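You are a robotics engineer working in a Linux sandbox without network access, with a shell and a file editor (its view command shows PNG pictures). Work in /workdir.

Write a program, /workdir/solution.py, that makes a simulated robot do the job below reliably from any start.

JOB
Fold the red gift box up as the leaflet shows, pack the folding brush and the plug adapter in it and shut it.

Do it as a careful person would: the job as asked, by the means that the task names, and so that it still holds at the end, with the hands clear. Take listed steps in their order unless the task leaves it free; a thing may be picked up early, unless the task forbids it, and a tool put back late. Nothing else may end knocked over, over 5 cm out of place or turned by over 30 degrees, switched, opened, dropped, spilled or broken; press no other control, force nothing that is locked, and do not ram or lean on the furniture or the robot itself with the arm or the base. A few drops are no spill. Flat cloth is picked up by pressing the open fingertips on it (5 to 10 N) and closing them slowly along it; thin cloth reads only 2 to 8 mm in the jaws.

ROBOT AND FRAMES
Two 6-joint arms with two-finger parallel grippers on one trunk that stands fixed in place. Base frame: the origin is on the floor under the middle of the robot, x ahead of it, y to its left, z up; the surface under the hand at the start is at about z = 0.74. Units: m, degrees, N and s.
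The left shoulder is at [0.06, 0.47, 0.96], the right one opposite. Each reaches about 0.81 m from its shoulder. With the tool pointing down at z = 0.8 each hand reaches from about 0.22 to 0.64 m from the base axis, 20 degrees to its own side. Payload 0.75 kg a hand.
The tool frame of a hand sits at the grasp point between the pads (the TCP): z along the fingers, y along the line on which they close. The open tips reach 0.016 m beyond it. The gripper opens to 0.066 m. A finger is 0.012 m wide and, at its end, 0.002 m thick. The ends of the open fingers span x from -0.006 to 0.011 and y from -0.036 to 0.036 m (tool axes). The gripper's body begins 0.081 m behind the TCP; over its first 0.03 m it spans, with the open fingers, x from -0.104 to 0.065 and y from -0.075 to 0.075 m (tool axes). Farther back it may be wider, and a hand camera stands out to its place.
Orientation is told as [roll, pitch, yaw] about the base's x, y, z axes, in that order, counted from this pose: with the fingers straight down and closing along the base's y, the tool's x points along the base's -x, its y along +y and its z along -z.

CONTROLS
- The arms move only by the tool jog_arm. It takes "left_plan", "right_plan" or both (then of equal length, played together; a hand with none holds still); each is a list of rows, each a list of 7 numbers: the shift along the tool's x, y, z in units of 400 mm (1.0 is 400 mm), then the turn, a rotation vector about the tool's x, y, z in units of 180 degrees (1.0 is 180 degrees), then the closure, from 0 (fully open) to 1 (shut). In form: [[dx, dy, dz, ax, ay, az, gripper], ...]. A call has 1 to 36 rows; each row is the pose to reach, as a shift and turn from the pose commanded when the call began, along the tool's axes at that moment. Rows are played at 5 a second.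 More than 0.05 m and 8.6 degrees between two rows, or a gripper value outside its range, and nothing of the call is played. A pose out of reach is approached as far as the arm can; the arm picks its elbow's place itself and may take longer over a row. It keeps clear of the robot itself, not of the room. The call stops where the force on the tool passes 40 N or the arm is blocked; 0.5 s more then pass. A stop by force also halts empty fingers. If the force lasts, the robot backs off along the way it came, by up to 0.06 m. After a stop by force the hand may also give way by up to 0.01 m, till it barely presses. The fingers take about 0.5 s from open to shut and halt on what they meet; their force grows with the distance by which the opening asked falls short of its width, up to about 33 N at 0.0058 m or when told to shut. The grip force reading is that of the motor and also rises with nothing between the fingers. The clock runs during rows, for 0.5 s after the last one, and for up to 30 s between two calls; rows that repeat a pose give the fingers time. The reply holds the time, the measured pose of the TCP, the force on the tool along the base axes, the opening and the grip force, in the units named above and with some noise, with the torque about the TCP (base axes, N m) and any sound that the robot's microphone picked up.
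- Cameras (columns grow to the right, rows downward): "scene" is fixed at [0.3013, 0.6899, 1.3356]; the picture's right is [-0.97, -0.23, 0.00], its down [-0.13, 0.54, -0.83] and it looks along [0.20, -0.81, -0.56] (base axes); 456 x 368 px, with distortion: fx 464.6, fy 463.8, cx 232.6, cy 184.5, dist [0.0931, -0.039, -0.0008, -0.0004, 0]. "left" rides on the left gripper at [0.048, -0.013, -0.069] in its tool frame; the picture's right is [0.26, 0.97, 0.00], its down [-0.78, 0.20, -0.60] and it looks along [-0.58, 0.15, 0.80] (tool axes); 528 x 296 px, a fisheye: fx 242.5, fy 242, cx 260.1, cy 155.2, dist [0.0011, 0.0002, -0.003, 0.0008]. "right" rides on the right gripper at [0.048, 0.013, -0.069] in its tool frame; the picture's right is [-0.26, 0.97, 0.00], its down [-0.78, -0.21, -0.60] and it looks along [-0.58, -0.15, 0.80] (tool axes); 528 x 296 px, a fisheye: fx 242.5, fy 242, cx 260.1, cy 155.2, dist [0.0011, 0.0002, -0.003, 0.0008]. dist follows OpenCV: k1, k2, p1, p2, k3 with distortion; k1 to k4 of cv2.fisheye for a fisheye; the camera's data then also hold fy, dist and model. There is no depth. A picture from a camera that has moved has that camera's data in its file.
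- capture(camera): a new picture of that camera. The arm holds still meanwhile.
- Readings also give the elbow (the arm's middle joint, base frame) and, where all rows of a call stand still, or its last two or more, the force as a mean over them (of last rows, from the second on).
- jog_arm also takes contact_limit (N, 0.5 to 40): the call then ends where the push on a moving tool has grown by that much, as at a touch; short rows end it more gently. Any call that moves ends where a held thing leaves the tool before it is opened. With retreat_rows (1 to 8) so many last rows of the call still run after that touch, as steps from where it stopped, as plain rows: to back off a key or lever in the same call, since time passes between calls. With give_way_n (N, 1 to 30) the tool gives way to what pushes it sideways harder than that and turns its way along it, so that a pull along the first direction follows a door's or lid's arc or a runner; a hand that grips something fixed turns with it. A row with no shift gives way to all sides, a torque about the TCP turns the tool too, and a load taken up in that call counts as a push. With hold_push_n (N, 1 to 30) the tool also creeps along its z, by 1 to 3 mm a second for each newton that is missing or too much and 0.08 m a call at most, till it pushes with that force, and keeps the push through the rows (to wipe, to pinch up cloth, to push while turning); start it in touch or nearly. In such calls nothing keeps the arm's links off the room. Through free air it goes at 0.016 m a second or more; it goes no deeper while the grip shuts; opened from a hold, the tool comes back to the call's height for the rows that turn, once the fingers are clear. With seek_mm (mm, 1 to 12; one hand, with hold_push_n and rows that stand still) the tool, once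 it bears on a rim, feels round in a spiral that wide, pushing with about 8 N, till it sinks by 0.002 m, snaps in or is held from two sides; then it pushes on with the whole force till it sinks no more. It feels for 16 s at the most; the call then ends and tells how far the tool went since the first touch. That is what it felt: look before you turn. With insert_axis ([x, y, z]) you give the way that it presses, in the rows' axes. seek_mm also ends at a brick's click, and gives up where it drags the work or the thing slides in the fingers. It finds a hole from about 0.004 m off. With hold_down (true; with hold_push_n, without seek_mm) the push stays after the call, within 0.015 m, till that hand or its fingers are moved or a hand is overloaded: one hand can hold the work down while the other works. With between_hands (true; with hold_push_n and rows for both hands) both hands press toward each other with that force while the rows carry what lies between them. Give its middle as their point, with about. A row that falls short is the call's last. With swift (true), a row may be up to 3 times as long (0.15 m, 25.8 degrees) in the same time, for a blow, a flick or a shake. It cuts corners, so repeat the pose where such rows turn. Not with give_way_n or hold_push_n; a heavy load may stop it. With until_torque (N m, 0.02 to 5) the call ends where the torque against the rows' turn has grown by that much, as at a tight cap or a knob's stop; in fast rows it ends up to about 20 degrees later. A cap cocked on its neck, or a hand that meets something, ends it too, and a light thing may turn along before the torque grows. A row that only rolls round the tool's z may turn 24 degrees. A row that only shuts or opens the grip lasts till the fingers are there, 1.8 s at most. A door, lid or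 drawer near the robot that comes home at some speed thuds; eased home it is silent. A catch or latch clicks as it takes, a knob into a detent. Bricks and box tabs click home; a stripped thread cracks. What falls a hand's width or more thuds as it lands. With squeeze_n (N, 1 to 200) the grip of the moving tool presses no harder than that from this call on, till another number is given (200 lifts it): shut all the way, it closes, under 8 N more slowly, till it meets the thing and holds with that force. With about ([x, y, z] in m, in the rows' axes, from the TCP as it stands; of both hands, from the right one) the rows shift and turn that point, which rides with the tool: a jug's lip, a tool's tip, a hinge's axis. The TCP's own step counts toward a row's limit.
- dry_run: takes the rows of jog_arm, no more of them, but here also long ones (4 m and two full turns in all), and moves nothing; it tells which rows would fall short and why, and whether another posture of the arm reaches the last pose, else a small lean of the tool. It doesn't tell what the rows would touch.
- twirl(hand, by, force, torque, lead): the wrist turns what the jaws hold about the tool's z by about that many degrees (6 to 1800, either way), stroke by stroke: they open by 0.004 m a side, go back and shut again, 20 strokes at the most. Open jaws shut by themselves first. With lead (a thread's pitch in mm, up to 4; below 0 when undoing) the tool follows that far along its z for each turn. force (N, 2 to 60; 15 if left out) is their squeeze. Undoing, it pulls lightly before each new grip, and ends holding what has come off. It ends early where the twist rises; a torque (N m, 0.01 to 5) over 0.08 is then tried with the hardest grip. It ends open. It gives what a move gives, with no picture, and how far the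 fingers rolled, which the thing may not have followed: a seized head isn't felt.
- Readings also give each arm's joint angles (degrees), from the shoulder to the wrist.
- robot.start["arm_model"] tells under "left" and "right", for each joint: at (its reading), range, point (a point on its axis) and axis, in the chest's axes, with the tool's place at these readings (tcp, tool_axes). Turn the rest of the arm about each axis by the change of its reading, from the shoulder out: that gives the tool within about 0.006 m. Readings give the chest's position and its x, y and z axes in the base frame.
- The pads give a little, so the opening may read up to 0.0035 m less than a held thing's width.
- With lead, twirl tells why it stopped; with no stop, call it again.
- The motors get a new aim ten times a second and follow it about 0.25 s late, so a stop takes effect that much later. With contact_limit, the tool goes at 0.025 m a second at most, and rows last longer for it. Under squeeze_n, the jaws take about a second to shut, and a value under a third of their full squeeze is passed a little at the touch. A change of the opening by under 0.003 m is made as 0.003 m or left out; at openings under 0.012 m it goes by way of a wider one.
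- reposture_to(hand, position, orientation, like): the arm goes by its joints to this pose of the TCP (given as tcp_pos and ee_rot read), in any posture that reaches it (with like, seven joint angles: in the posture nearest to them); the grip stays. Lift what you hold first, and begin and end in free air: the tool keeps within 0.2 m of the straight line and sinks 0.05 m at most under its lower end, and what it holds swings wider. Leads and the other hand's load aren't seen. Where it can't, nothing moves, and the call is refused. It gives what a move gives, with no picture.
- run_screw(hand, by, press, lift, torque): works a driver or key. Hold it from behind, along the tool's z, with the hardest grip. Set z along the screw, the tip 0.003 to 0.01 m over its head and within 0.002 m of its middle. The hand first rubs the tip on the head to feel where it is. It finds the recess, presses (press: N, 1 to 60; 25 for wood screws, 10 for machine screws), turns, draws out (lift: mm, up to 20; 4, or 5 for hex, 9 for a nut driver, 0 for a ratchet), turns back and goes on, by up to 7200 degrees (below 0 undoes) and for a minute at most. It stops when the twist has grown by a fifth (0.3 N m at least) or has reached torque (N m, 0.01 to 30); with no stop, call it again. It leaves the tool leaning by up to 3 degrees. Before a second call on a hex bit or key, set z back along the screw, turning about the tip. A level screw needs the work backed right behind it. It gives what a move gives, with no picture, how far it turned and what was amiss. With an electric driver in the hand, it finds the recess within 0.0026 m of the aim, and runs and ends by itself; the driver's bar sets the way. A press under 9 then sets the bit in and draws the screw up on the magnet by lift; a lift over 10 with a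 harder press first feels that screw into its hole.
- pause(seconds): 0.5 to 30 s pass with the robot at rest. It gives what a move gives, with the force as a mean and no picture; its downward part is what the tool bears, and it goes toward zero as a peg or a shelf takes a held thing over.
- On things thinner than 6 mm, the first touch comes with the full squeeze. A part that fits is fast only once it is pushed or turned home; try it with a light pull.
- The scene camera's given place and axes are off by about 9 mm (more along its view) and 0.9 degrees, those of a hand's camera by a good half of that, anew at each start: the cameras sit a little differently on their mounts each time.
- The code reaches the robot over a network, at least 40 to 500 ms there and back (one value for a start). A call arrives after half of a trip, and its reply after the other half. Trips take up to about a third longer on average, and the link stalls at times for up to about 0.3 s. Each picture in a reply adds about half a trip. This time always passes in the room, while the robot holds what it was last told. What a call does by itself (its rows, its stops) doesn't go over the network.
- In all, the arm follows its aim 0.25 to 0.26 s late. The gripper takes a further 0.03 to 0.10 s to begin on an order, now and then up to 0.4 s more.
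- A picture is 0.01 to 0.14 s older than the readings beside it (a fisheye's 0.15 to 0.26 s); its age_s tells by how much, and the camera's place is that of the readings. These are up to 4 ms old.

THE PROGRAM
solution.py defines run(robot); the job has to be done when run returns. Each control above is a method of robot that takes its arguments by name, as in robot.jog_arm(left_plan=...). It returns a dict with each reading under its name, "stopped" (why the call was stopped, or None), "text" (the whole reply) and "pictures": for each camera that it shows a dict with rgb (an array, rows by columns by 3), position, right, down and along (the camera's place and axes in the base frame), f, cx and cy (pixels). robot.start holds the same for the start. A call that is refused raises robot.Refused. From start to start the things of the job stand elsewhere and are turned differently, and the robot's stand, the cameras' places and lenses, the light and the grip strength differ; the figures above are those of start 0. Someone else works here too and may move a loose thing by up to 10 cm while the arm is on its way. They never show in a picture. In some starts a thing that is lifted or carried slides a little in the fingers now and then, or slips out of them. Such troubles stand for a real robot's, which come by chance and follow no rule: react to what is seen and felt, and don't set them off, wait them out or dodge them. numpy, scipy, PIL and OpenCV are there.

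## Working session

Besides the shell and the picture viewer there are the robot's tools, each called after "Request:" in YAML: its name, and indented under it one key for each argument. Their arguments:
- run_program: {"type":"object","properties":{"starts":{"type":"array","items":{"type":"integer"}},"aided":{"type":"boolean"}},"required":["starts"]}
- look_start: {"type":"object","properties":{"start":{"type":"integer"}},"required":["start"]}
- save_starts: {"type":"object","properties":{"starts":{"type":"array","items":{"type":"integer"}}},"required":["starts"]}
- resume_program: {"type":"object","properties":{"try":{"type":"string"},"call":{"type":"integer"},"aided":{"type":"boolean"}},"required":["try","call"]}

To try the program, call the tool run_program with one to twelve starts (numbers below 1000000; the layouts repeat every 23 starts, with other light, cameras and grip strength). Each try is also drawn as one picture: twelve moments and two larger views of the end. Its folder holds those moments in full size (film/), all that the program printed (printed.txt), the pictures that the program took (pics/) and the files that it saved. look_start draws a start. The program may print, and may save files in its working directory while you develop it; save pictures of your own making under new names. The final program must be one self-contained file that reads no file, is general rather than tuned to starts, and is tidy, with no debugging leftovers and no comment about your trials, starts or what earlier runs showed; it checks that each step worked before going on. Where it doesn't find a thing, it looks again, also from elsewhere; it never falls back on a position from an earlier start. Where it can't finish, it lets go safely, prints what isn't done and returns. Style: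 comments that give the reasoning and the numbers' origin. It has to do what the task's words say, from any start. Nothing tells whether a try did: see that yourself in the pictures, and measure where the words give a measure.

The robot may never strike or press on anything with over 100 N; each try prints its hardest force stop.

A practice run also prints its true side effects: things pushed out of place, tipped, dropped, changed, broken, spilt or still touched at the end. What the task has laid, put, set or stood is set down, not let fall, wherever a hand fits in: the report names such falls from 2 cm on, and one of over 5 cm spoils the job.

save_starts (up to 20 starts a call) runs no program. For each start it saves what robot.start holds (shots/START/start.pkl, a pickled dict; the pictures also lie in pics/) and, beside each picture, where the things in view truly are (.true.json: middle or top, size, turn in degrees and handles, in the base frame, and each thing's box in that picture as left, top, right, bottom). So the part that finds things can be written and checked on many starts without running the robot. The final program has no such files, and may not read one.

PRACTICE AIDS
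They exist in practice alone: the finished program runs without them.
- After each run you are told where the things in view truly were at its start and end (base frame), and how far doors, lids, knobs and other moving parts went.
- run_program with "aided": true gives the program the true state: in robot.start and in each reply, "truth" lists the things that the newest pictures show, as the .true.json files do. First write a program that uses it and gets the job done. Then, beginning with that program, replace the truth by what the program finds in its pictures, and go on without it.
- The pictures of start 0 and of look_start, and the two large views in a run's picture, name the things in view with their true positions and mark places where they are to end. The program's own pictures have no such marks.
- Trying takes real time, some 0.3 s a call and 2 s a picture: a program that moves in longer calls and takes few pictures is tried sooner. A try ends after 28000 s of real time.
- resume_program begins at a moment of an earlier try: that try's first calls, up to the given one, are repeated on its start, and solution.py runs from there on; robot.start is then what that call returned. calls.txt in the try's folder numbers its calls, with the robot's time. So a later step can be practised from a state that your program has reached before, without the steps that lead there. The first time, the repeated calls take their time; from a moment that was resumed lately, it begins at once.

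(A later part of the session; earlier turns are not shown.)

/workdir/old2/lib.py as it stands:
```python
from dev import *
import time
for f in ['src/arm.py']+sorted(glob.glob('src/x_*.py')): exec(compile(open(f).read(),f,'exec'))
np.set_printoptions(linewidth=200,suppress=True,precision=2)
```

```bash
cd /workdir && cat src/station.py src/fold.py
```

```text
# ------------------------------------------------ where and how to do a step
# The arms reach only parts of the blank, so each step offers its ways as paths in the box's
# frame, and the box is moved when none of them can be followed where it lies.

# `shared` picks the poses during which the other hand holds the box; `suits` may rule out arms and places.
Way = namedtuple("Way", "choice poses gap shared suits", defaults=[slice(None), lambda arm, frame: True])
Plan = namedtuple("Plan", "merit arm way hold")
ENOUGH, PLENTY = 6, 20            # degrees or mm to spare along a way


def straddle(hinge, roll, gap, spin, out=0, along=0, up=0):
    """One fingertip at a crease and the other `gap` farther out, rolled up about the first."""
    return (hinge @ move(out, along, up) @ turn(1, -roll) @ turn(2, -90 * spin) @ DOWN
            @ move(0, spin * gap / 2, 0) @ FINGERTIP)


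def pressing(place, heading, tilt, spin, gap):
    """The fingertips down on a place (mm), the hand leaning back from `heading`."""
    T = move(*place) @ turn(2, heading) @ turn(1, -tilt) @ DOWN @ turn(2, spin) @ FINGERTIP
    return move(0, 0, place[2] - 1000 * apply(T, np.vstack(hand_parts(gap)[:2]))[:, 2].min()) @ T


def raised(box):
    """Points on the card that stands off the table."""
    points = box.points()
    return points[points[:, 2] > 0.008]


def holds(box, places, gap, tilts=(12, 22, 32)):
    """Ways to press the blank down at one of the places, clear of its walls."""
    walls, ways = raised(box), []
    for place, heading, tilt, spin in product(places, range(0, 360, 15), tilts, (0, 180)):
        T = pressing((*place, CARD), heading, tilt, spin, gap)
        poses = np.array([T @ move(0, 0, -30), T])
        if hand_distance(poses, gap, walls).min() > 4:
            ways.append(Way(None, poses, gap))
    return ways


def wall_grips(box):
    """Ways to pinch a standing wall from above: over it, around it and shut on it."""
    ways = []
    for name, spin in product(SIDES + ["front"] * (box["inner"] > 80), (1, -1)):
        thick, lean = 10 if name == "front" else CARD, 57 * np.cos(np.radians(box[name]))
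        inside, gap = min(lean, 0) + CARD / 2 - thick - 8, abs(lean) + thick + 16
        poses = np.array([straddle(box.hinge(name), 0, gap, spin, inside, up=up) for up in (70, 22)]
                         + [straddle(box.hinge(name), 0, thick, spin, CARD / 2 - thick, up=22)])
        if box[name] > 40 and hand_distance(poses, gap, box.points(WINGS + ["lid", "flap"])).min() > 10:
            ways.append(Way(name, poses, gap))
    return ways


def partners(way, offers):
    """The other hand's offers that keep clear of a way: the ways, their poses and their distances."""
    if offers is None:
        return None
    poses = np.array([offer.poses for offer in offers])
    hand = apply(way.poses[way.shared], hand_points(way.gap)).reshape(-1, 3)
    room = np.array([hand_distance(offer.poses[-1], offer.gap, hand) for offer in offers])
    keep = np.flatnonzero(room > 5)
    return [offers[k] for k in keep], poses[keep], room[keep]


class Worker(Bench):
    """Chooses among ways, moves the box to suit them, and has the moves that all steps share."""

    def ease(self, arm, T, gap, scenery):
        """What the arm has to spare along true poses: to its limits, the stand, the table's edge and things."""
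        q = arm.ik(T)
        slack = arm.slack(q)
        if slack < 0:
            return slack
        return min(slack, arm.off_stand(q, gap).min() + 5, 1000 * (T[:, 1, 3].min() - self.edge) - 15,
                   hand_distance(T, gap, scenery).min() - 4)

    def plan(self, frame, options, scenery):
        """The best arm, way and hold with the box at `frame`, or None."""
        best = Plan(0, None, None, None)
        for arm, (way, offers) in product(self.arms, options):
            ease = min(self.ease(arm, frame @ way.poses, way.gap, scenery), PLENTY)
            if ease < ENOUGH or not way.suits(arm, frame):
                continue
            if offers is None:
                best = max(best, Plan(ease + PLENTY, arm, way, None), key=lambda plan: plan.merit)
                continue
            other, (hold_ways, poses, room) = self.other(arm), offers
            joints, room = other.ik(frame @ poses), np.minimum(room, PLENTY)
            slack = np.minimum(other.slack(joints), ease)
            bounds = (slack + room) * (slack >= ENOUGH)
            for k in np.argsort(-bounds)[:8]:
                if bounds[k] > best.merit:
                    hold = hold_ways[k]
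                    both = min(ease, self.ease(other, frame @ hold.poses, hold.gap, scenery))
                    links = np.vstack(other.parts(joints[k, -1], hold.gap)[-2:])
                    free = np.all(arm.clearance(arm.ik(frame @ way.poses[way.shared]), way.gap, links) > 10)
                    if free and both >= ENOUGH and both + room[k] > best.merit:
                        best = Plan(both + room[k], arm, way, hold)
        return best if best.arm else None

    def better_place(self, options, scenery):
        """The box's pose that weighs best the way there against what is then to spare."""
        box, distance = self.box, distance_map(scenery)
        card = box.points()[::3]
        low = card[card[:, 2] < 0.07]

        def margin(frames):
            points = apply(frames, low)
            # Flat panels may jut over the table's edge a little; at x = 0.115 the robot begins.
            return np.min([distance[cells_of(points)].min(-1) - 5, 1000 * (points[..., 1].min(-1) - self.edge) + 25,
                           1000 * (apply(frames, card)[..., 0].min(-1) - 0.115)], 0)

        x, y, yaw = np.array(list(product(range(250, 460, 15), range(-290, 200, 20), range(-180, 180, 10)))).T
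        degrees = np.abs(wrap(yaw - box["yaw"]))
        cost = np.hypot(x - box["x"], y - box["y"]) / 25 + degrees / (10 if box["inner"] else 4)
        places, now = box.but(x=x, y=y, yaw=yaw).pose, min(margin(box.pose), 0)
        best = -np.inf, None
        for batch in np.array_split(np.argsort(cost), 60):
            if 2 * PLENTY - cost[batch[0]] < best[0]:
                break
            room = margin(places[batch])
            batch, room = batch[room > 0], room[room > 0]
            slack = np.max([arm.slack(arm.ik(places[batch, None] @ way.poses))
                            for arm, (way, _) in product(self.arms, options)], 0)
            for k, spare, price in zip(batch, slack, cost[batch] + np.maximum(15 - room, 0) / 3):
                if spare >= ENOUGH + 2 and min(spare, PLENTY) + PLENTY - price > best[0]:
                    plan = self.plan(places[k], options, scenery)
                    if (plan and plan.merit - price > best[0]
                            and margin(polyline([box.pose, places[k]], 0.015, 4)).min() > now - 3):
                        best = plan.merit - price, places[k]
        if best[1] is None:
            raise Trouble("there is no place for the box from which the next step can be reached")
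        return best[1]

    def shift_box(self, goal, scenery):
        """Slide the box toward a pose, as far as one grip goes: by a wall or, while flat, by pressing on it."""
        path, best = polyline([self.box.pose, goal], 0.012, 3), ((1, 0),)
        for grips in (wall_grips(self.box), holds(self.box, [(0, 0), (0, 185)][:1 + (not self.box["back"])], 66, (12,))):
            for arm, grip in product(self.arms, grips):
                if self.ease(arm, path[0] @ grip.poses, grip.gap, scenery) > 2:
                    eases = np.array([self.ease(arm, F @ grip.poses, grip.gap, scenery) for F in path] + [0])
                    count = np.argmax(eases <= 2)
                    best = max(best, ((count, eases[:count].min()), arm, grip), key=lambda entry: entry[0])
            if best[0][0] > 1:
                break
        else:
            raise Trouble("the box cannot be taken hold of to move it")
        (count, _), arm, grip = best
        self.clear_for(arm, path[:count] @ grip.poses[-1], grip.gap)
        self.approach(arm, grip.poses[0], grip.gap)
        self.work(arm, grip.poses[1])
        if grip.choice:
            if self.grip(arm, self.box.pose @ grip.poses[2], 10) < 1.2:
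                raise Trouble("the wall was missed")
            self.go(arm, *path[1:count] @ grip.poses[2], hold=2)
        else:
            # Fingertips slip on card unless they press hard, and then they lag: so they also push ahead.
            self.go(arm, arm.goal, push=8, hold=1)
            ahead = (path[count - 1] @ grip.poses[1] - arm.goal)[:3, 3]
            self.go(arm, *path[1:count] @ grip.poses[1], push=3.5 * unit(ahead) - 8 * Z, degrees=3, hold=2)
        F = path[count - 1]
        self.box = self.box.but(x=1000 * F[0, 3], y=1000 * F[1, 3], yaw=np.degrees(np.arctan2(F[1, 0], F[0, 0])))
        self.release(arm, grip.gap, F @ grip.poses[1])
        self.leave(arm, F @ grip.poses[0])
        if not grip.choice:
            self.look()

    def station(self, ways, offers=None):
        """Choose an arm and one of the ways, and for the other arm one of the offers; move the box if need be."""
        options = [(way, partners(way, offers)) for way in ways]
        options = [(way, offers) for way, offers in options if offers is None or offers[0]]
        for _ in range(7):
            scenery = self.scenery()
            plan = self.plan(self.box.pose, options, scenery)
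            if plan:
                self.clear_for(plan.arm, self.box.pose @ plan.way.poses, plan.way.gap)
                return plan.arm, plan.way.choice, plan.hold
            self.shift_box(self.better_place(options, scenery), scenery)
        raise Trouble("the box did not get to where the next step can be reached")

    # ---- shared moves

    def clear_for(self, arm, poses, gap):
        """Send the other hand away if it is near this arm's path."""
        other, q = self.other(arm), arm.ik(poses)
        if not other.busy and hand_distance(other.goal, other.gap, np.vstack([np.vstack(arm.parts(k, gap)) for k in q])) < 40:
            self.park(other)

    def work(self, arm, *poses, **how):
        """Follow poses in the box's frame."""
        self.go(arm, *self.box.pose @ np.array(poses), **how)

    def approach(self, arm, T, gap):
        """Come to a pose in the box's frame and, unless the other hand has the box, make sure it is there."""
        self.reach(arm, self.box.pose @ T, gap)
        arm.busy = True
        if not self.other(arm).busy:
            self.glance(arm)

    def hold(self, arm, way, force):
        self.approach(arm, way.poses[0], way.gap)
        self.work(arm, way.poses[1], step=0.008)
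        self.go(arm, arm.goal, push=force, hold=1)

    def grip(self, arm, T, squeeze, push=0.0):
        """Shut the fingers with that force (N) till they go no farther. Gives the opening."""
        for _ in range(6):
            before = arm.gap
            self.go(arm, T, gap=0, push=push, hold=4, squeeze_n=squeeze)
            if abs(arm.gap - before) < 1.5 or arm.gap < 4:
                break
        return arm.gap

    def release(self, arm, gap, T=None):
        if abs(arm.gap - gap) > 3:
            self.go(arm, arm.goal if T is None else T, gap=gap, hold=5, squeeze_n=200)

    def leave(self, arm, T=None):
        """Draw the hand off, by default along its fingers."""
        self.go(arm, arm.goal @ move(0, 0, -40) if T is None else T)
        arm.busy = False

    def anchor(self, arm, name, out):
        """The hand has drawn the blank along: the fingertips' middle is `out` mm outside of that crease."""
        H = self.box.pose @ self.box.hinge(name)
        shift = (1000 * (inv(H) @ arm.now @ inv(FINGERTIP))[0, 3] - out) * H[:2, 0]
        self.box = self.box.but(x=self.box["x"] + shift[0], y=self.box["y"] + shift[1])

    def back_off(self):
        """After trouble: let go of the card and get the hands off it."""
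        for arm in sorted(self.arms, key=lambda arm: -arm.goal[2, 3]):
            moves = [lambda: self.release(arm, min(arm.gap + 16, 66)), lambda: self.leave(arm),
                     lambda: self.go(arm, move(0, 0, 40) @ arm.goal)]
            for step in moves * arm.busy:
                try:
                    step()
                except Trouble:
                    pass
            arm.busy = False

    def persist(self, step, names, done):
        """Repeat a step, which sees to one of the names, until a look shows all of them done."""
        failures = 0
        while todo := [name for name in names if not done(name)]:
            if failures > 3:
                raise Trouble(f"it did not work with: {', '.join(todo)}".replace("_", " "))
            try:
                step(self, todo)
            except Trouble as trouble:
                print(f"Starting the step over: {trouble}.")
                self.back_off()
            self.look()
            failures += not any(map(done, todo))


# ----------------------------------------------------------------- folding
# A crease that is held for 5 s keeps about 0.63 of its bend beyond 8 degrees, so all
# that has to stay up by itself is bent well past its place.

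SET = 25                          # rows that make those 5 s
SPINS = 1, -1                     # which finger is the inner one
# A panel's length out from its crease, and where along the crease it is taken (mm).
SPANS = {"right_side": (57, 0), "left_side": (57, 0), "right_wing": (50, 202), "left_wing": (50, -202),
         "flap": (48.4, 0), "rim": (63.5, 0)}
BASE_PLACES = list(product((-25, 0, 25), (0, 15, 30, 45)))
END_PLACES = [(0, 165), (0, 210), (0, -155)]


def spanning(box, name, spin, roll, gap, out=-3, up=0):
    return straddle(box.hinge(name), roll, gap, spin, out, SPANS[name][1], up)


def ratchet_poses(box, name, spin):
    return np.array([spanning(box, name, spin, roll, gap, up=up)
                     for roll, gap, up in ((0, 66, 65), (-4, 66, 0), (25, 60, 0), (48, 66, 0), (48, 25, 0), (0, 4, 0))])


def ratchet(bench, arm, name, spin):
    """Get a panel off the table, till it stands pinched at its root.

    No finger fits under it. So one fingertip presses just inside the crease while the other
    clamps the far edge, lightly enough not to buckle it, and the hand rolls up about the
    first. With each stroke the panel stays up a little more, until shutting folds it upright.
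    """
    def at(*where):
        return spanning(bench.box, name, spin, *where)

    length = SPANS[name][0]
    margin = min(8, (66 - length) / 2)
    inset, wide = min(3, margin), length + 2 * margin
    # The outer finger stands on the table, 3 mm lower: that is a roll of -2.8 degrees.
    if margin > 3 or bench.box[name] > 15:
        bench.approach(arm, at(-2.8, wide, -margin, 25 + length * np.sin(np.radians(bench.box[name]))), wide)
        bench.work(arm, at(-2.8, wide, -margin), step=0.008)
    else:
        # The fingers barely span it: the outer one comes down beyond the edge and feels for it.
        bench.approach(arm, at(-7, wide, 3, 30), wide)
        bench.work(arm, at(-7, wide, 3, 5), step=0.008, hold=1)
        outward = (bench.box.pose @ bench.box.hinge(name))[:3, 0]
        bench.work(arm, at(-7, wide, -10, 5), push=-4 * outward - 1.5 * Z, step=0.003, hold=1)
        bench.anchor(arm, name, length - wide / 2)
        bench.work(arm, at(-7, wide, length - wide, 5), hold=1)
        bench.work(arm, at(-2.8, wide, length - wide), push=3, step=0.003, degrees=1.5)
    bench.go(arm, arm.goal, push=14, hold=1)
    bench.expect(**{name: 45})
    for roll, expected in ((-2.8, length + inset), (0, length - 7), (0, 20), (0, 10), (0, 10), (0, 10), (0, 10)):
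        gap = bench.grip(arm, bench.box.pose @ at(roll, expected, -inset), 8, push=14)
        if gap < 1.2:
            raise Trouble("the fingers shut over the card")
        if gap < 10:
            return
        bench.work(arm, *at(np.linspace(roll, 47, 14), gap, -inset), push=13, hold=20)
        bench.work(arm, at(47, 66, -inset), push=8, gap=66, hold=3)
        bench.work(arm, *at(np.linspace(47, 0, 10), 66), push=8)
    raise Trouble("the panel does not stay up")


def stand_up(bench, names, bend):
    """Raise one of the panels and hold it at `bend` degrees."""
    arm, (name, spin), _ = bench.station([Way((name, spin), ratchet_poses(bench.box, name, spin), 66)
                                          for name, spin in product(names, SPINS)])
    ratchet(bench, arm, name, spin)

    def at(*where):
        return spanning(bench.box, name, spin, *where)

    bench.work(arm, *at(np.linspace(0, bend - 88, 10), CARD, -CARD / 2, 4), push=2, hold=SET)
    bench.work(arm, at(0, CARD, -3, 2))
    bench.release(arm, 50, bench.box.pose @ at(0, 50, -8, 2))
    bench.leave(arm, bench.box.pose @ at(0, 50, -8, 65))
    bench.expect(**{name: 0.63 * (min(bend, 120) - 8)})


def raise_side(bench, names):
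    stand_up(bench, names, 100)


def raise_wing(bench, names):
    stand_up(bench, names, 133)


def overbend_side(bench, names):
    """Push a side over to 152 degrees with one pad, 47 mm from the crease: then it stays upright."""
    def at(name, spin, angle):
        x, _, z = np.moveaxis(1000 * apply(turn(1, -np.asarray(angle)), mm(47, 0, -CARD / 2)), -1, 0)
        return straddle(bench.box.hinge(name), 0, 40, spin, x - 40, 0, z - CARD / 2)

    ways = [Way((name, spin), np.array([move(0, 0, 35) @ at(name, spin, 45), *at(name, spin, (45, 90, 152))]), 40)
            for name, spin in product(names, SPINS)]
    arm, (name, spin), hold = bench.station(ways, holds(bench.box, END_PLACES, 40))
    bench.hold(bench.other(arm), hold, 6)
    start = bench.box[name] - 14
    bench.approach(arm, move(0, 0, 35) @ at(name, spin, start), 40)
    bench.expect(**{name: 89}, **{ear: -14 for ear in EARS if PANELS[ear].parent == name})
    bench.work(arm, *at(name, spin, np.linspace(start, 135, 11)))
    down = (bench.box.pose @ bench.box.hinge(name) @ turn(1, -152))[:3, 2]
    bench.work(arm, at(name, spin, 152), push=12 * down, step=0.003, hold=SET + 5)
    bench.work(arm, *at(name, spin, np.linspace(135, 75, 8)))
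    bench.leave(arm)
    bench.leave(bench.other(arm))


def fold_ear(bench, names):
    """Pinch an ear from above, 38 mm from its crease, and swing it in to 150 degrees."""
    def at(name, spin, angle, side=88):
        x, y = np.sign(PANELS[name].corners[0])
        frame = bench.box.but(**{PANELS[name].parent: side, name: angle}).frames()[name]
        axes = np.transpose([-x * spin * Y, spin * Z, -x * X])
        return frame @ move(x * (146.5 - 13), y * (63.2 + 38), CARD / 2) @ pose(axes) @ FINGERTIP

    ways = [Way((name, spin), np.array([move(0, 0, 30) @ at(name, spin, -14), *at(name, spin, np.linspace(-14, 150, 8)),
                                        move(0, 0, 35) @ at(name, spin, 90)]), 26)
            for name, spin in product(names, SPINS)]
    arm, (name, spin), hold = bench.station(ways, holds(bench.box, END_PLACES, 40))
    bench.hold(bench.other(arm), hold, 6)
    start = bench.box[name]
    first = at(name, spin, start, bench.box[PANELS[name].parent])
    bench.approach(arm, move(0, 0, 30) @ first, 30)
    bench.work(arm, first, step=0.008)
    if not 1.2 < bench.grip(arm, arm.goal, 8) < 6:
        raise Trouble("the ear was missed")
    bench.expect(**{name: 89})
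    bench.work(arm, *at(name, spin, np.linspace(start, 150, 22)), push=1, hold=SET)
    bench.work(arm, *at(name, spin, np.linspace(150, 90, 8)), push=1)
    bench.release(arm, 20)
    bench.leave(arm)
    bench.leave(bench.other(arm))


def swung(box, crease, grip, angle, roll, outward=0.0):
    """A pinch with its fingertips carried round a crease by `angle`, but the hand rolled by only `roll`."""
    axis = box.hinge(crease) @ move(0, 0, -CARD / 2)
    tips = inv(axis) @ grip @ inv(FINGERTIP)
    place = apply(turn(1, -angle) @ move(outward, 0, 0), tips[:3, 3])
    return axis @ pose(p=place) @ turn(1, -roll) @ pose(tips[:3, :3]) @ FINGERTIP


def raise_front(bench, _):
    """Stand the inner wall up and lift the front wall by it."""
    def at(spin, angle):
        return swung(bench.box, "front", spanning(bench.box, "rim", spin, 0, 5, 0), angle, 0.12 * angle)

    ways = [Way(spin, np.array([*ratchet_poses(bench.box, "rim", spin), *at(spin, np.linspace(0, 92, 5)),
                                move(0, 0, 70) @ at(spin, 60)]), 5, slice(6, None)) for spin in SPINS]
    arm, spin, hold = bench.station(ways, holds(bench.box, BASE_PLACES, 10))
    ratchet(bench, arm, "rim", spin)
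    bench.anchor(arm, "rim", 2.5)
    bench.hold(bench.other(arm), hold, 8)
    bench.expect(front=49, rim=30, inner=7)
    bench.work(arm, *at(spin, np.linspace(0, 90, 22)), hold=SET)
    bench.work(arm, *at(spin, np.linspace(90, 60, 8)))
    bench.release(arm, 50)
    bench.leave(arm, move(0, 0, 70) @ arm.goal)
    bench.leave(bench.other(arm))


# Rolling the inner wall over: angles of front, rim and inner wall; the hand's roll; the outer
# finger's distance from the front wall; the inner finger's place on the inner wall.
ROLL_OVER = np.array([(39, 30, 7, 28, 30, 44), (80, 40, 7, 28, 20, 44), (82, 66, 10, 28, 10, 44),
                      (84, 83, 15, 25, 4, 44), (86, 90, 25, 14, 3, 45), (88, 95, 35, 0, 3, 47),
                      (88, 95, 50, 0, 4, 49), (88, 95, 64, 0, 4, 50)], float)


def cupping(box, spin, keys):
    """One finger behind the front wall and the other on the inner wall's back. Gives poses and gaps."""
    front, rim, inner, roll, free, reach = keys.T
    frames = box.but(front=front, rim=rim, inner=inner).frames()
    tip = frames["inner"] @ move(0, -PANELS["inner"].distance - reach, 0)
    height = 1000 * (inv(frames["front"]) @ tip)[:, 2, 3]
    gaps = np.minimum(64, (height + free) / np.cos(np.radians(roll - 90 + front)))
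    return straddle(pose(p=tip[:, :3, 3]) @ turn(2, -90), -roll, gaps, spin), gaps


def roll_inner_wall(bench, _):
    """Roll the inner wall over the ears, shut the fingers on both walls and press its tabs home."""
    def across(spin, gap, y, z=9):
        return straddle(move(0, y, z) @ turn(2, -90), 0, gap, spin)

    keys = ROLL_OVER.copy()
    keys[0, 0] = bench.box["front"] - 10
    keys[:, 1:3] = np.maximum(keys[:, 1:3], (bench.box["rim"], bench.box["inner"]))
    ways = []
    for spin in SPINS:
        poses = cupping(bench.box, spin, keys)[0]
        ways.append(Way(spin, np.array([move(0, -20, 45) @ poses[0], *poses, across(spin, 12, -57),
                                        across(spin, 64, -31, 80)]), 64, slice(5)))
    arm, spin, hold = bench.station(ways, holds(bench.box, BASE_PLACES, 10))
    bench.hold(bench.other(arm), hold, 8)
    poses, gaps = cupping(bench.box, spin, keys)
    bench.approach(arm, move(0, -20, 45) @ poses[0], gaps[0])
    bench.work(arm, move(0, -10, 0) @ poses[0])
    bench.expect(front=90, rim=81, inner=98)
    for k in range(len(keys) - 1):
        poses, gaps = cupping(bench.box, spin, np.linspace(keys[k], keys[k + 1], 7)[1:])
        bench.play(arm, arm.ik(bench.box.pose @ poses), gap=gaps, hold=2, push=3 * (k > 1))
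        if k == 2:                # the wall is now between the fingers, and needs the holder's room
            bench.leave(bench.other(arm))
            bench.park(bench.other(arm))
    bench.work(arm, across(spin, 31, -41), gap=31, step=0.003, hold=2)
    for gap in (25, 20, 16, 12.5):
        try:
            bench.work(arm, across(spin, gap, gap - 69.5), gap=gap, step=0.004, hold=3)
        except Trouble:
            # The wall snapping out of the grip ends a call as a lost load would.
            if "left" not in (bench.reply["stopped"] or ""):
                raise
    bench.grip(arm, arm.goal, 6)
    gripped = arm.goal
    for depth, force in ((2, 5), (4, 10), (5, 15), (5, 22)):
        bench.go(arm, move(0, 0, -depth) @ gripped, push=force, step=0.002, hold=3)
        if "click" in bench.reply["text"] and force >= 10:
            break
    bench.release(arm, 64)
    bench.leave(arm, move(0, 0, 80) @ arm.goal)


def raise_back(bench, _):
    """Stand the flap up and lift lid and back wall by it; the lid's own crease stays flat."""
    def at(spin, angle, roll=0.0):
        grip = spanning(bench.box, "flap", spin, 0, CARD, -CARD / 2)
        return swung(bench.box, "back", grip, angle, roll, np.minimum(angle / 3, 3))

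    ways = [Way(spin, np.array([*ratchet_poses(bench.box, "flap", spin), *at(spin, np.linspace(0, 95, 6)),
                                at(spin, 42, 52), at(spin, 44, 15) @ move(0, 0, -60)]), CARD, slice(6, None))
            for spin in SPINS]
    arm, spin, hold = bench.station(ways, holds(bench.box, BASE_PLACES, 10))
    ratchet(bench, arm, "flap", spin)
    bench.anchor(arm, "flap", 0)
    bench.hold(bench.other(arm), hold, 8)
    bench.expect(flap=52, back=40, lid=2)
    bench.work(arm, *at(spin, np.linspace(0, 94, 30)), hold=SET)
    # On the way up the flap was bent back, so it is set again on the way down.
    bench.work(arm, *at(spin, np.linspace(94, 55, 10)), *at(spin, *np.linspace((55, 0), (42, 52), 12).T), hold=SET)
    bench.work(arm, *at(spin, 44, np.linspace(48, 15, 6)))
    bench.release(arm, 40)
    bench.leave(arm, arm.goal @ move(0, 0, -60))
    bench.leave(bench.other(arm))
```

```bash
cd /workdir && cat src/pack.py src/shut.py src/main.py
```

```text
# ----------------------------------------------------------------- packing

# Places (mm) in the box, side by side and clear of where the wings and the flap come down.
SLOTS = {ADAPTER.name: [(-33, -20), (33, -20)], BRUSH.name: [(-18, 30), (0, 30), (18, 30)]}
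INSIDE = mm(-79, -47), mm(79, 58)


def grasp(lean, roll, spin, skew=0):
    """The hand across an item, in its frame, with the lowest fingertip corner 4 mm over the table."""
    up = 4 + 6 * np.abs(np.sin(np.radians(lean))) + 28 * np.abs(np.sin(np.radians(roll)))
    return (turn(2, skew) @ move(-5 * np.tan(np.radians(lean)), 0, up) @ turn(1, lean) @ turn(0, roll)
            @ turn(2, spin) @ DOWN @ FINGERTIP)


def grasp_table(*ranges):
    """Grasps from the most upright and square on."""
    lean, roll, spin, skew = np.array(list(product(*ranges))).T
    G = grasp(lean, roll, spin, skew)[np.argsort(np.abs(lean) + 2 * np.abs(roll) + 2 * np.abs(skew), kind="stable")]
    return G[apply(G, np.vstack(BLOCK_POINTS))[..., 2].min(1) > 0.008]


# The first fit between the box's walls; the others reach farther and do for sliding an item nearer.
NEAT_GRASPS = grasp_table(range(-30, 31, 5), (-6, 0, 6), (0, 180), (0,))
FAR_GRASPS = grasp_table(range(-50, 51, 5), (-12, -6, 0, 6, 12), (0, 180), range(-30, 31, 10))


def down_onto(T):
    return np.stack([move(0, 0, 45) @ T, T], -3)


def reachable(arm, T, grasps, things, spare=ENOUGH):
    """Those of the grasps that the arm can make on an item at T."""
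    joints = arm.ik(down_onto(T @ grasps))
    for k in np.flatnonzero(arm.slack(joints) > spare):
        if arm.clearance(joints[k], 66, things).min() > 3:
            yield grasps[k]


def surroundings(bench, item):
    others = [item_points(other, bench.items[other.name]) for other in ITEMS
              if other is not item and other.name in bench.items]
    return np.vstack([bench.standing] + others)


def near(T, distance):
    return np.linalg.norm(CELLS - T[:3, 3], axis=-1) < distance


def locate(bench, item):
    """Find an item: from close by where it last was, then all over the table. Note whether it is packed."""
    last, found, views = bench.items.get(item.name), False, []
    if last is not None:
        for arm in sorted(bench.arms, key=lambda arm: np.linalg.norm(last[:3, 3] - arm.shoulder)):
            bench.aim_camera(arm, last[:3, 3], distance=250, slope=22)
            views.append(bench.view(arm))
            if found := bench.note_item(item, views, near(last, 0.15)):
                break
    if not (found or any(bench.note_item(item, bench.sweep(x)) for x in (580, 430, 290, 650))):
        raise Trouble(f"the {item.name} was not found")
    T = inv(bench.box.pose) @ bench.items[item.name]
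    points = item_points(item, T)[:, :2]
    if np.all(np.abs(T[:2, 3]) < mm(88, 62)):
        bench.items[item.name] = move(0, 0, CARD) @ bench.items[item.name]
        if np.all((points > INSIDE[0]) & (points < INSIDE[1])):
            bench.packed[item.name] = T
            del bench.items[item.name]


def take(bench, arm, item, G):
    """Grip an item, after a last look from just above it."""
    T = bench.items[item.name]
    bench.clear_for(arm, down_onto(T @ G), 66)
    bench.reach(arm, down_onto(T @ G)[0], 66)
    arm.busy = True
    seen, score = find_item(item, [bench.view(arm)], near(T, 0.13))
    if score > 0.38:
        seen[2, 3] = T[2, 3]
        seen = min(seen, seen @ turn(2, 180), key=lambda S: apart(S, T)[1])
        if apart(seen, T)[0] > 0.014 or apart(seen, T)[1] > 15:
            raise Trouble(f"the {item.name} is not where it was")
        T = seen
    bench.go(arm, *down_onto(T @ G), hold=1)
    if not -5 < bench.grip(arm, arm.goal, 25) - item.size[1] < 22:
        raise Trouble(f"the {item.name} was missed")
    arm.load = inv(G) @ move(0, 0, item.size[2] / 2), np.array([item.reach, item.size[1] / 2, item.size[2] / 2])
    return bench.items.pop(item.name)


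def carry(bench, arm, item, G, origin, goal, move_there, gap):
    """Bring the held item to `goal` and let go; if the way fails with it still in the hand, put it back."""
    try:
        move_there()
    except Trouble:
        goal = arm.now @ inv(G)
        goal[2, 3] = TABLE
        if arm.gap > item.size[1] - 6:
            goal = origin
            bench.reach(arm, down_onto(goal @ G)[0])
            bench.go(arm, goal @ G, hold=1)
        raise
    finally:
        bench.items[item.name], arm.load = goal, None
    bench.release(arm, gap)


def fetch(bench, item):
    """Slide an item that lies too far or too awkwardly to where it can be taken neatly."""
    T = bench.items[item.name]
    things = np.vstack([surroundings(bench, item), apply(bench.box.pose, bench.box.points())])
    distance = distance_map(things[things[:, 2] < TABLE + 0.07])

    def margin(T):
        points = item_points(item, T)
        return min(distance[cells_of(points)].min(), 1000 * (points[..., 1].min() - bench.edge) - 20)

    holds = [(arm, G) for arm in bench.arms for G in islice(reachable(arm, T, FAR_GRASPS, things, 3), 12)]
    moves = sorted(product(range(30, 200, 20), range(0, 360, 20), range(-80, 81, 20)), key=lambda m: m[0] + abs(m[2]))
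    for far, heading, turned in moves:
        goal = pose(p=turn(2, heading)[:3, 0] * far / 1000) @ T @ turn(2, turned)
        if margin(goal) < 25 or not any(next(reachable(arm, goal, NEAT_GRASPS[:22], things, 14), None) is not None
                                        for arm in bench.arms):
            continue
        path = polyline([T, goal], 0.012, 4)
        if margin(path) < min(margin(T), 10) - 2:
            continue
        for arm, G in holds:
            q = arm.ik(np.array([*path, move(0, 0, 45) @ goal]) @ G)
            if arm.slack(q) > 3 and arm.clearance(q, 66, things).min() > 3:
                bench.clear_for(arm, path @ G, 66)
                take(bench, arm, item, G)
                carry(bench, arm, item, G, T, goal,
                      lambda: bench.go(arm, *move(0, 0, 3) @ path[1:] @ G, goal @ G, hold=1), 66)
                return bench.leave(arm, down_onto(goal @ G)[0])
    raise Trouble(f"the {item.name} lies where no hand can take it")


def packing_ways(bench, item):
    """Ways to lower the item into one of its slots, with grasps that an arm can make where it lies."""
    T, box, gap = bench.items[item.name], bench.box, item.size[1] + 7
    card, ways = raised(box), []
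    inside = np.vstack([card] + [item_points(other, bench.packed[other.name]) for other in ITEMS
                                 if other.name in bench.packed])
    for arm in bench.arms:
        offers = []
        for G in islice(reachable(arm, T, NEAT_GRASPS, surroundings(bench, item)), 14):
            def suits(by, frame, arm=arm, q=arm.ik(down_onto(T @ G))):
                return by is arm and arm.clearance(q, 66, apply(frame, card)).min() > 3

            for slot, flip in product(SLOTS[item.name], (0, 180)):
                place = move(*slot, CARD) @ turn(2, flip)
                poses = move(0, 0, np.array([80, 40, 0])) @ place @ G
                if hand_distance(poses, gap, inside).min() > 4:
                    offers.append(Way((G, place), poses, gap, suits=suits))
        ways += offers[:20]
    return ways


def pack_item(bench, names):
    item = next(item for item in ITEMS if item.name in names)
    for _ in range(3):
        locate(bench, item)
        if item.name in bench.packed:
            return
        if ways := packing_ways(bench, item):
            break
        fetch(bench, item)
    else:
        raise Trouble(f"the {item.name} could not be brought within reach")
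    arm, (G, place), _ = bench.station(ways)
    goal, origin = bench.box.pose @ place, take(bench, arm, item, G)

    def move_there():
        bench.go(arm, move(0, 0, 20) @ arm.goal)
        bench.reach(arm, move(0, 0, 80) @ goal @ G)
        if arm.gap < item.size[1] - 6:
            raise Trouble(f"the {item.name} slipped out")
        bench.go(arm, goal @ G, hold=1)

    carry(bench, arm, item, G, origin, goal, move_there, item.size[1] + 7)
    bench.leave(arm, move(0, 0, 80) @ arm.goal)
    locate(bench, item)


# ---------------------------------------------------------------- shutting

def two_tips(one, other, ahead, spin):
    """The hand with its fingertips at two places, pointing as near to `ahead` as they allow."""
    y = unit(one - other) * spin
    z = unit(ahead - y * (ahead @ y))
    return pose(np.transpose([np.cross(y, z), y, z]), (one + other) / 2) @ FINGERTIP


def steps(keys, count):
    """Rows of numbers, with `count` even steps from each to the next."""
    return np.vstack([np.linspace(a, b, count + 1)[1:] for a, b in zip(keys, keys[1:])])


def on_flap(box, x, reach, off=0):
    """A place on the flap's outer face, `reach` mm from its crease."""
    return box.point("flap", x, PANELS["flap"].distance + reach, -off)


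def on_lid(box, x, reach, off=0):
    return box.point("lid", x, PANELS["lid"].distance + reach, -off)


def over_corner(box, spin, back, lid, gap=18):
    """The nearly shut fingers astride the outer corner between lid and flap."""
    slope, flap = back + lid - 90, box["flap"] + 5
    roll = np.clip(slope + flap / 2, 40, 80)
    reach = min(20 + max(0, flap - 60) / 6, gap * np.sin(np.radians(roll - slope)) / np.sin(np.radians(flap)))
    tip = on_flap(box.but(back=back, lid=lid, flap=flap), 0, reach)
    return straddle(pose(p=tip) @ turn(2, 90), roll - 90, gap, spin)


def crease_lid(bench, _):
    """Bend the lid's crease a little, so that it and not the back wall gives when the lid is shut.

    One hand clamps the front wall. The other stands the back wall up and pushes down on the lid's end.
    """
    keys = [(bench.box["back"] - 10, 0), (65, 0), (88, 0), (89, 18), (89, 32), (78, 42), (68, 50), (45, 22)]

    def path(spin, keys):
        return np.array([over_corner(bench.box, spin, *key) for key in keys])

    # Leaning out by 42 degrees, the clamp stays clear of the flap.
    clamps = [straddle(move(0, -63, 50) @ turn(2, -90), -42, 24, spin, -12) for spin in SPINS]
    arm, spin, hold = bench.station([Way(spin, path(spin, keys), 18) for spin in SPINS],
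                                    [Way(None, np.array([T @ move(0, 0, -35), T]), 26) for T in clamps])
    holder = bench.other(arm)
    bench.approach(holder, hold.poses[0], 36)
    bench.work(holder, hold.poses[1])
    if bench.grip(holder, holder.goal, 8, push=1) < 5:
        raise Trouble("the front wall was missed")
    bench.approach(arm, path(spin, keys)[0], 18)
    bench.expect(back=45, lid=17, flap=bench.box["flap"])
    for k, push in enumerate((0, 0, 1, 3, 3, 3)):
        bench.work(arm, *path(spin, steps(keys[k:k + 2], 6)), push=push, hold=SET * (k == 5))
    bench.work(arm, *path(spin, steps(keys[-2:], 8)))
    bench.leave(arm)
    bench.park(arm)
    bench.release(holder, 44)
    bench.leave(holder)


def at_wing(box, side, back, lid, out, up=0, gap=64):
    """One fingertip on the flap's back, `up` mm off it; the other on a wing's back, `out` mm off upright."""
    box = box.but(back=back, lid=lid)
    upper, across = on_flap(box, side * 47.5, 8, up), (86 + out - 47.5) / 1000
    toward = unit((on_lid(box, 0, 88, -37.5) - upper) * (0, 1, 1))
    lower = upper + side * across * X + toward * np.sqrt((gap / 1000) ** 2 - across ** 2)
    return two_tips(upper, lower, np.array([-0.97 * side, 0.26, -0.8]), -side)


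def at_back(box, up=0, gap=60):
    """One fingertip keeps the lid from rising past 62 degrees; the other backs the box against the tucking."""
    upper = on_lid(box.but(back=90, lid=62), -35, 53)
    behind = 0.068 - upper[1]
    lower = upper + (0, behind, -np.sqrt((gap / 1000) ** 2 - behind ** 2))
    ahead = 0.94 * np.cross(unit(lower - upper), X) + 0.34 * X
    return move(0, up / 2, up) @ two_tips(upper, lower, ahead, -1) @ move(0, 0, -1.5)


def at_flap(box, lid, flap, over, reach, off=0, gap=62):
    """One fingertip on the flap's back and the other `over` mm above the lid."""
    box = box.but(back=90, lid=lid, flap=flap)
    lower, frame = on_flap(box, 20, reach, off), box.frames()["lid"]
    rise = np.clip((apply(inv(frame), lower)[2] * 1000 + over) / gap, -1, 1)
    upper = lower - gap / 1000 * (rise * frame[:3, 2] + np.sqrt(1 - rise ** 2) * frame[:3, 1])
    ahead = 0.88 * np.cross(unit(upper - lower), X) - 0.47 * X
    return move(0, 0, 2.8) @ two_tips(upper, lower, ahead, 1)


# Back wall, lid and the wings' play: the wings are pressed in before they reach the sides,
# and let go once they are between them.
WINGS_IN = [(60, 27, 22), (70, 35, 22), (70, 35, 0), (78, 45, 0), (86, 54, 0), (89, 60, 0), (90, 63, 5), (90, 63, 22)]
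# Lid, flap, the upper finger's height and the lower one's place: the flap is bent well
# under, so that its edge passes behind the front wall as the lid comes down.
FLAP_IN = [(60, 45, 25, 33), (60, 70, 15, 33), (60, 95, 5, 33), (60, 112, 2, 33), (63, 112, 0, 33), (66, 110, 0, 33),
           (71, 104, 0, 28)]


def tuck_lid(bench, _):
    """Both hands bring the lid over with its wings pressed in; then one holds it and one tucks the flap."""
    box = bench.box
    keys = [(box["back"] - 10, box["lid"], 22), (box["back"], box["lid"], 22), *WINGS_IN]

    def cup(side, keys, up=0):
        return np.array([at_wing(box, side, *key, up) for key in keys])

    tucking = [at_flap(box, *FLAP_IN[0], off=4), *(at_flap(box, *key) for key in FLAP_IN)]
    first = Way(None, np.array([*cup(1, keys), *cup(1, keys[-1:], 25), *tucking]), 64, slice(0))
    second = Way(None, np.array([*cup(-1, keys), *cup(-1, keys[-1:], 25), at_back(box, 12), at_back(box)]), 64)
    arm = bench.station([first], [second])[0]
    hands = {1: arm, -1: bench.other(arm)}
    for side, hand in hands.items():
        bench.approach(hand, cup(side, keys)[0], 64)
    bench.expect(back=90, lid=75, flap=100, **dict.fromkeys(WINGS, 90))
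    for k in range(len(keys) - 1):
        bench.together([(hand, hand.ik(bench.box.pose @ cup(side, steps(keys[k:k + 2], 7))), None, 0.0)
                        for side, hand in hands.items()], hold=1)
    tucked = bench.box
    bench.box = tucked.but(lid=63, flap=box["flap"])
    try:
        bench.work(hands[-1], *cup(-1, keys[-1:], 25))
        bench.approach(hands[-1], at_back(box, 12), 60)
        bench.work(hands[-1], at_back(box), step=0.004, hold=1)
        bench.work(arm, *cup(1, keys[-1:], 25))
        bench.approach(arm, tucking[0], 62)
    finally:
        bench.box = tucked
    for start, end in zip(FLAP_IN, FLAP_IN[1:]):
        push = 2 * bench.box.pose[:3, 1] * (end[1] > 80) - 3 * Z * (end[2] < 1)
        bench.work(arm, *(at_flap(box, *key) for key in steps([start, end], 5)), push=push, hold=1)
    bench.go(arm, move(0, 0, 30) @ arm.goal, gap=66)
    bench.leave(arm)
    bench.leave(hands[-1], bench.box.pose @ at_back(box, 40))


def press_lid(bench, _):
    """Push the lid home with shut fingertips near its front edge."""
    def at(heading, lid):
        return pressing(1000 * on_lid(bench.box.but(back=90, lid=lid), 0, 108), heading, 20, 0, 0)

    start = bench.box["lid"] - 14
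    arm, heading, _ = bench.station([Way(heading, np.array([at(heading, start), at(heading, 92)]), 0)
                                     for heading in range(0, 360, 30)])
    bench.approach(arm, at(heading, start), 0)
    bench.expect(lid=90, flap=90)
    bench.work(arm, *(at(heading, lid) for lid in np.linspace(start, 91, 14)), push=3, hold=SET)
    bench.leave(arm)


# ----------------------------------------------------------------- the job

def stages(bench):
    """The leaflet's steps: what is to be done, by which step, to what, and how it shows to be done."""
    def past(angle):
        return lambda name: bench.box[name] > angle

    return [("raise the sides", raise_side, SIDES, past(35)),
            ("set the sides upright", overbend_side, SIDES, past(78)),
            ("fold the ears in", fold_ear, EARS, past(65)),
            ("raise the front wall", raise_front, ["front"], past(30)),
            ("roll the inner wall over", roll_inner_wall, ["inner"], past(80)),
            ("raise the lid's wings", raise_wing, WINGS, past(50)),
            ("raise the flap and the back wall", raise_back, ["back"], past(25)),
            ("pack the adapter and the brush", pack_item, [item.name for item in ITEMS], bench.packed.__contains__),
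            ("crease the lid", crease_lid, ["lid"], past(9)),
            ("tuck the wings and the flap in", tuck_lid, ["lid"], past(66)),
            ("press the lid flush", press_lid, ["lid"], past(86))]


def run(robot):
    bench = Worker(robot)
    todo = stages(bench)
    try:
        bench.survey(bench.calibrate())
        while todo:
            bench.persist(*todo[0][1:])
            todo.pop(0)
        print("The box is folded, packed and shut.")
    except Trouble as trouble:
        bench.back_off()
        print(f"Giving up: {trouble}. Not done: {'; '.join(stage[0] for stage in todo)}.")
```

```bash
cd /workdir && cat fake.py devrun.py exp.py; cat lib.py
```

```text
# kinematic stand-in: perfect tracking, no physics, no pictures
from lib import *
import traceback
class Rb:
    def __init__(s,st): s.start=st
class FakeBench(Worker):
    def __init__(s,n):
        super().__init__(Rb(start(n))); s.n=n; s.box=box_true(truth(n)); s.items={it.name:true_item(n,it) for it in ITEMS}; s.out=[]; s.rows=0; s.shifts=0
        T=truth(n); px,py=PEGS[n]; s.edge=py-.55
        H=np.zeros(CELLS.shape[:2]); x,y=CELLS[...,0]-px,CELLS[...,1]-py
        H[(x>-.03)&(x<.135)&(y>-.028)&(y<.085)]=.055; H[(x>-.03)&(y>.1)]=.12; s.standing=standing_points(H); s.reply={'text':'click','stopped':None}; s.low=(99,99)
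    def together(s,tracks,hold=0,**o):
        for arm,J,gap,push in tracks:
            if np.isnan(J).any(): raise Trouble('NaN')
            if gap is not None: arm.gap=float(np.ravel(gap)[-1]); arm.closure=closure_for(arm.gap)
            s.low=(min(s.low[0],arm.slack(np.array(J))),min(s.low[1],arm.off_stand(np.array(J),arm.gap).min()))
            arm.q=arm.aim=J[-1]
        s.rows+=len(J)+hold
    def sync(s,arm,q): pass
    def view(s,arm=None): return None
    def look(s): s.overview(); s.loose=[]
    def glance(s,arm): pass
    def anchor(s,*a): pass
    def note_item(s,*a): return True
    def grip(s,arm,T,sq,push=0):
        s.go(arm,T); arm.gap={8:5.5,10:3,25:39,6:9}[sq]; arm.closure=1; return arm.gap
    def shift_box(s,goal,sc):
        super().shift_box(goal,sc); s.shifts+=1; s.out.append('(%.0f,%.0f,%.0f)'%(s.box['x'],s.box['y'],s.box['yaw']))
    def station(s,*a):
        r=super().station(*a); s.out.append(r[0].hand[0].upper()); return r
    def park(s,arm): s.out.append('p'); super().park(arm)
def find_item(*a): return None,0
_f=fetch
def fetch(b,it): b.out.append('fetch'); _f(b,it)
import lib; lib.find_item=find_item; lib.fetch=fetch
def pegs(n):
    T=truth(n)
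    for k,d in(('center button',(.015,-.26)),('air baffle',(-.005,-.34)),('diffuser bowl',(-.1,-.175)),('lamp lens',(.028,-.44))):
        if k in T: return np.add(T[k]['centre'][:2],d)
    P=[t['centre'][:2] for c in('scene','left','right') for t in json.load(open(f'/workdir/shots/{n}/pics/000_{c}.true.json'))['things'] if 'finger' in t['name']]
    return np.min(P,0) if P else (.465,.195)
PEGS={n:pegs(n) for n in range(23)}
if __name__=='__main__':
  for n in map(int,sys.argv[1:]):
    b=FakeBench(n); t=time.time(); b.overview()
    for name,step,names,done in stages(b):
        b.out.append('|'+step.__name__[:1]+step.__name__.split('_')[1][:2])
        try:
            while todo:=[k for k in names if not done(k)]: step(b,todo); b.look()
        except Trouble as e: b.out.append('FAIL %s @%s'%(e,'/'.join(f.name for f in traceback.extract_tb(e.__traceback__)[1:]))); break
        if b.low[0]<1 or b.low[1]<0: b.out.append('LOW%.0f/%.0f'%b.low)
        b.low=(99,99)
    print(n,'%ds'%(time.time()-t),'shifts',b.shifts,'rows',b.rows,''.join(b.out),flush=True)

# ======================= dev wrapper
import pickle,os,sys,traceback,time
np.set_printoptions(linewidth=200,suppress=True,precision=1)
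NAMES={'lid':'lid','lid flap':'flap','back wall':'back','left lid wing':'left_wing','right lid wing':'right_wing','left front ear':'left_front_ear','right front ear':'right_front_ear','left back ear':'left_back_ear','right back ear':'right_back_ear','left side':'left_side','right side':'right_side','front wall':'front','wall top':'rim','inner wall':'inner'}
SHORT={n:(''.join(w[0] for w in n.split('_')).upper() if '_' in n else n) for n in PANELS}
PIV={'lid':(0,123.8),'flap':(0,246.6),'back':(0,66.5),'left_wing':(-87,185.5),'right_wing':(87,185.5),'left_front_ear':(-120.7,-63.2),'right_front_ear':(120.7,-63.2),'left_back_ear':(-120.7,63.2),'right_back_ear':(120.7,63.2),'left_side':(-91.5,0),'right_side':(91.5,0),'front':(0,-66.5),'rim':(0,-123.5),'inner':(0,-130.5)}
def truth_box(things,old=None,guess=None):
    T={t['name'].replace('red gift box ',''):t for t in things}
    B=Box(old or {}); parts={NAMES[k]:t for k,t in T.items() if k in NAMES}
    for n,t in parts.items(): B[n]=t['now']
    t=T.get('red gift box')
    if t: B.update(x=t['centre'][0]*1000,y=t['centre'][1]*1000,yaw=t['yaw'])
    if 'inside' in T: B['yaw']=T['inside']['yaw']
    ref=guess or old
    if ref and abs(wrap(B['yaw']-ref['yaw']))>135: B['yaw']=wrap(B['yaw']+180)
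    def known(n): return n=='base' or (n in parts and known(PANELS[n][0]))
    use=[n for n in parts if known(PANELS[n][0])]
    if use:
        x0=np.array([B['x'],B['y'],B['yaw']],float)
        def res(x):
            b=B.but(x=x[0],y=x[1],yaw=x[2]); fr=b.frames(); F=b.pose
            return np.r_[np.concatenate([(apply(F@fr[n],mm(*PIV[n],1.5))-parts[n]['pivot'])[:2]*1000 for n in use]),(x-x0)*([1,1,1] if t else [.001,.001,.01])]
        x=least_squares(res,x0,max_nfev=5).x; B.update(x=x[0],y=x[1],yaw=x[2])
    B.seen=set(parts); B.lift=(t['centre'][2]-.7415,t.get('tilt')) if t else None
    return B
def brief(B,skip=True):
    return '(%.0f %.0f %.1f) '%(B['x'],B['y'],B['yaw'])+' '.join('%s%s%.0f'%(SHORT[n],'=' if n in getattr(B,'seen',PANELS) else '~',B[n]) for n in PANELS if n!='base' and abs(B[n])>1.5 and not(skip and n in SIDES+EARS+['front'] and abs(B[n]-88.5)<2.6) and not(skip and n in('rim','inner') and B['inner']>90))+(' UP%.0f,%s'%(B.lift[0]*1000,B.lift[1]) if getattr(B,'lift',None) and (B.lift[0]>.0015 or (B.lift[1] or 0)>1) else '')
class DevBench(Worker):
    def __init__(s,robot):
        s.calls=0; s.log=[]; s.seen=robot.start.get('truth',[]); s._tb=None; s._old=None; s.npic=0; s.wall=0
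        super().__init__(robot)
    def call(s,control,**k):
        t=time.time(); r=super().call(control,**k); s.calls+=1; s.wall+=time.time()-t
        if 'truth' in r: s.seen=r['truth']; s._old=s._tb or s._old; s._tb=None
        for l in r['text'].split('\n'):
            if any(w in l for w in('heard','stopped','short')) and 'truth' not in l: print('   ',s.calls,'NOTE',l[:200])
        return r
    def view(s,arm=None):
        v=super().view(arm); s.npic+=1
        s.log.append(dict(call=s.calls,pic={k:(x.hand if k=='arm' and x else x) for k,x in v.pic.items()},camera=v.camera,open=np.packbits(v.open>0),truth=s.seen,box=s.box and dict(s.box),err=[a.err for a in s.arms]))
        return v
    @property
    def true(s):
        if s._tb is None: s._tb=truth_box(s.seen,s._old,s.box)
        return s._tb
    def tell(s,a,tag=''):
        if not s.seen: print(s.calls,tag,a.hand[0],'gap %.1f'%a.gap); return
        F=inv(s.box.pose); T=F@a.now; D=F@a.goal
        print(s.calls,tag,a.hand[0],'off',(T[:3,3]-D[:3,3])*1000,'F',np.round(F[:3,:3]@a.force),'gap %.1f'%a.gap,brief(s.true))
    def mark(s,name):
        rb,lg=s.robot,s.log; s.robot=None; s.log=[]
        pickle.dump(s,open('ck_%s_%d.pkl'%(name,s.calls),'wb')); s.robot,s.log=rb,lg; print('MARK',name,s.calls,'pics',s.npic,'wall %.0f cpu %.0f sim %.0f'%(s.wall,time.process_time(),s.reply['time_s']))
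def run(robot):
    sys.stdout.reconfigure(line_buffering=True) if hasattr(sys.stdout,'reconfigure') else None
    if robot.start['time_s']>0.5: b=pickle.load(open('/workdir/resume.pkl','rb')); b.robot=robot
    else: b=DevBench(robot)
    try: body(b,robot.start['time_s']>0.5)
    except Exception: traceback.print_exc(file=sys.stdout)
    finally: pickle.dump(b.log,open('log.pkl','wb'))
_fi=find_item
def find_item(*a):
    r=_fi(*a); print(a[0].name[:4],'%.2f'%r[1],r[0][:2,3]*1000); return r
def body(b,resumed):
    views=b.calibrate(); b.survey(views); print(brief(b.box),'edge',b.edge,len(b.standing))
    b.mark('survey')
import json,pickle,glob,time,sys
from PIL import Image
for f in 'geo shape arm box vision'.split()+[f for f in 'calibrate room items bench station fold pack shut main'.split() if glob.glob(f'/workdir/src/{f}.py')]: exec(compile(open(f'/workdir/src/{f}.py').read(),f'src/{f}.py','exec'))
np.set_printoptions(linewidth=200,suppress=True,precision=2)
def start(s): return pickle.load(open(f'/workdir/shots/{s}/start.pkl','rb'))
def truth(s):
    T={}
    for c in ['scene','left','right']:
        for t in json.load(open(f'/workdir/shots/{s}/pics/000_{c}.true.json'))['things']: T.setdefault(t['name'],t)
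    return T
def box_true(T):
    b=T['red gift box']; a=b['yaw']; c=np.array(b['centre'])
    if 'red gift box lid flap' in T:
        v=np.array(T['red gift box lid flap']['pivot'])-b['centre']; a=np.degrees(np.arctan2(-v[0],v[1]))
    return Box(x=c[0]*1000,y=c[1]*1000,yaw=a)
def draw(box,view,k=2,camera=None):
    im=cv2.resize(view.pic['rgb'],None,fx=k,fy=k,interpolation=cv2.INTER_CUBIC); fr=panel_frames(box,view.camera if camera is None else camera)
    hid=cv2.resize(1-view.open,None,fx=k,fy=k)>.5; im[hid]=im[hid]//2+np.uint8([0,0,60])
    uv=project(view.pic,on_panels(fr,EDGE_PANEL,np.c_[EDGE_START,edge_height(fr,0)]))
    for p in np.split(uv,EDGE_CUTS): cv2.polylines(im,[np.round(((np.clip(p,-900,1500)+.5)*k-.5)*16).astype(np.int32)],True,(0,255,0),1,cv2.LINE_AA,4)
    return im
def tile(ims,cols,out='v/a.png'):
    h=max(i.shape[0] for i in ims); w=max(i.shape[1] for i in ims); W=np.zeros((h*((len(ims)+cols-1)//cols),w*cols,3),np.uint8)
    for j,i in enumerate(ims): W[j//cols*h:j//cols*h+i.shape[0],j%cols*w:j%cols*w+i.shape[1]]=i
    Image.fromarray(W).save(out)
def load_views(run):
    L=pickle.load(open(glob.glob(f'/workdir/runs/{run}*/log.pkl')[0] if '_' not in run else f'/workdir/runs/{run}/log.pkl','rb')); out=[]
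    s=int(run.split('start')[1])%23; arms={h:Arm(h,start(s)) for h in('left','right')}
    for e in L:
        v=View(e['pic'],e['camera']); v.open=np.unpackbits(e['open'])[:v.open.size].reshape(v.open.shape).astype(float); v.vote=(v.vote*v.open).astype(np.float32); v.e=e; out.append(v)
    return out
def true_item(s,it):
    t=truth(s%23)[it.name]; return pose(p=[*t['centre'][:2],TABLE])@turn(2,t['yaw']+(90 if it is ADAPTER else 0))@move(-9*(it is ADAPTER),0,0)
```

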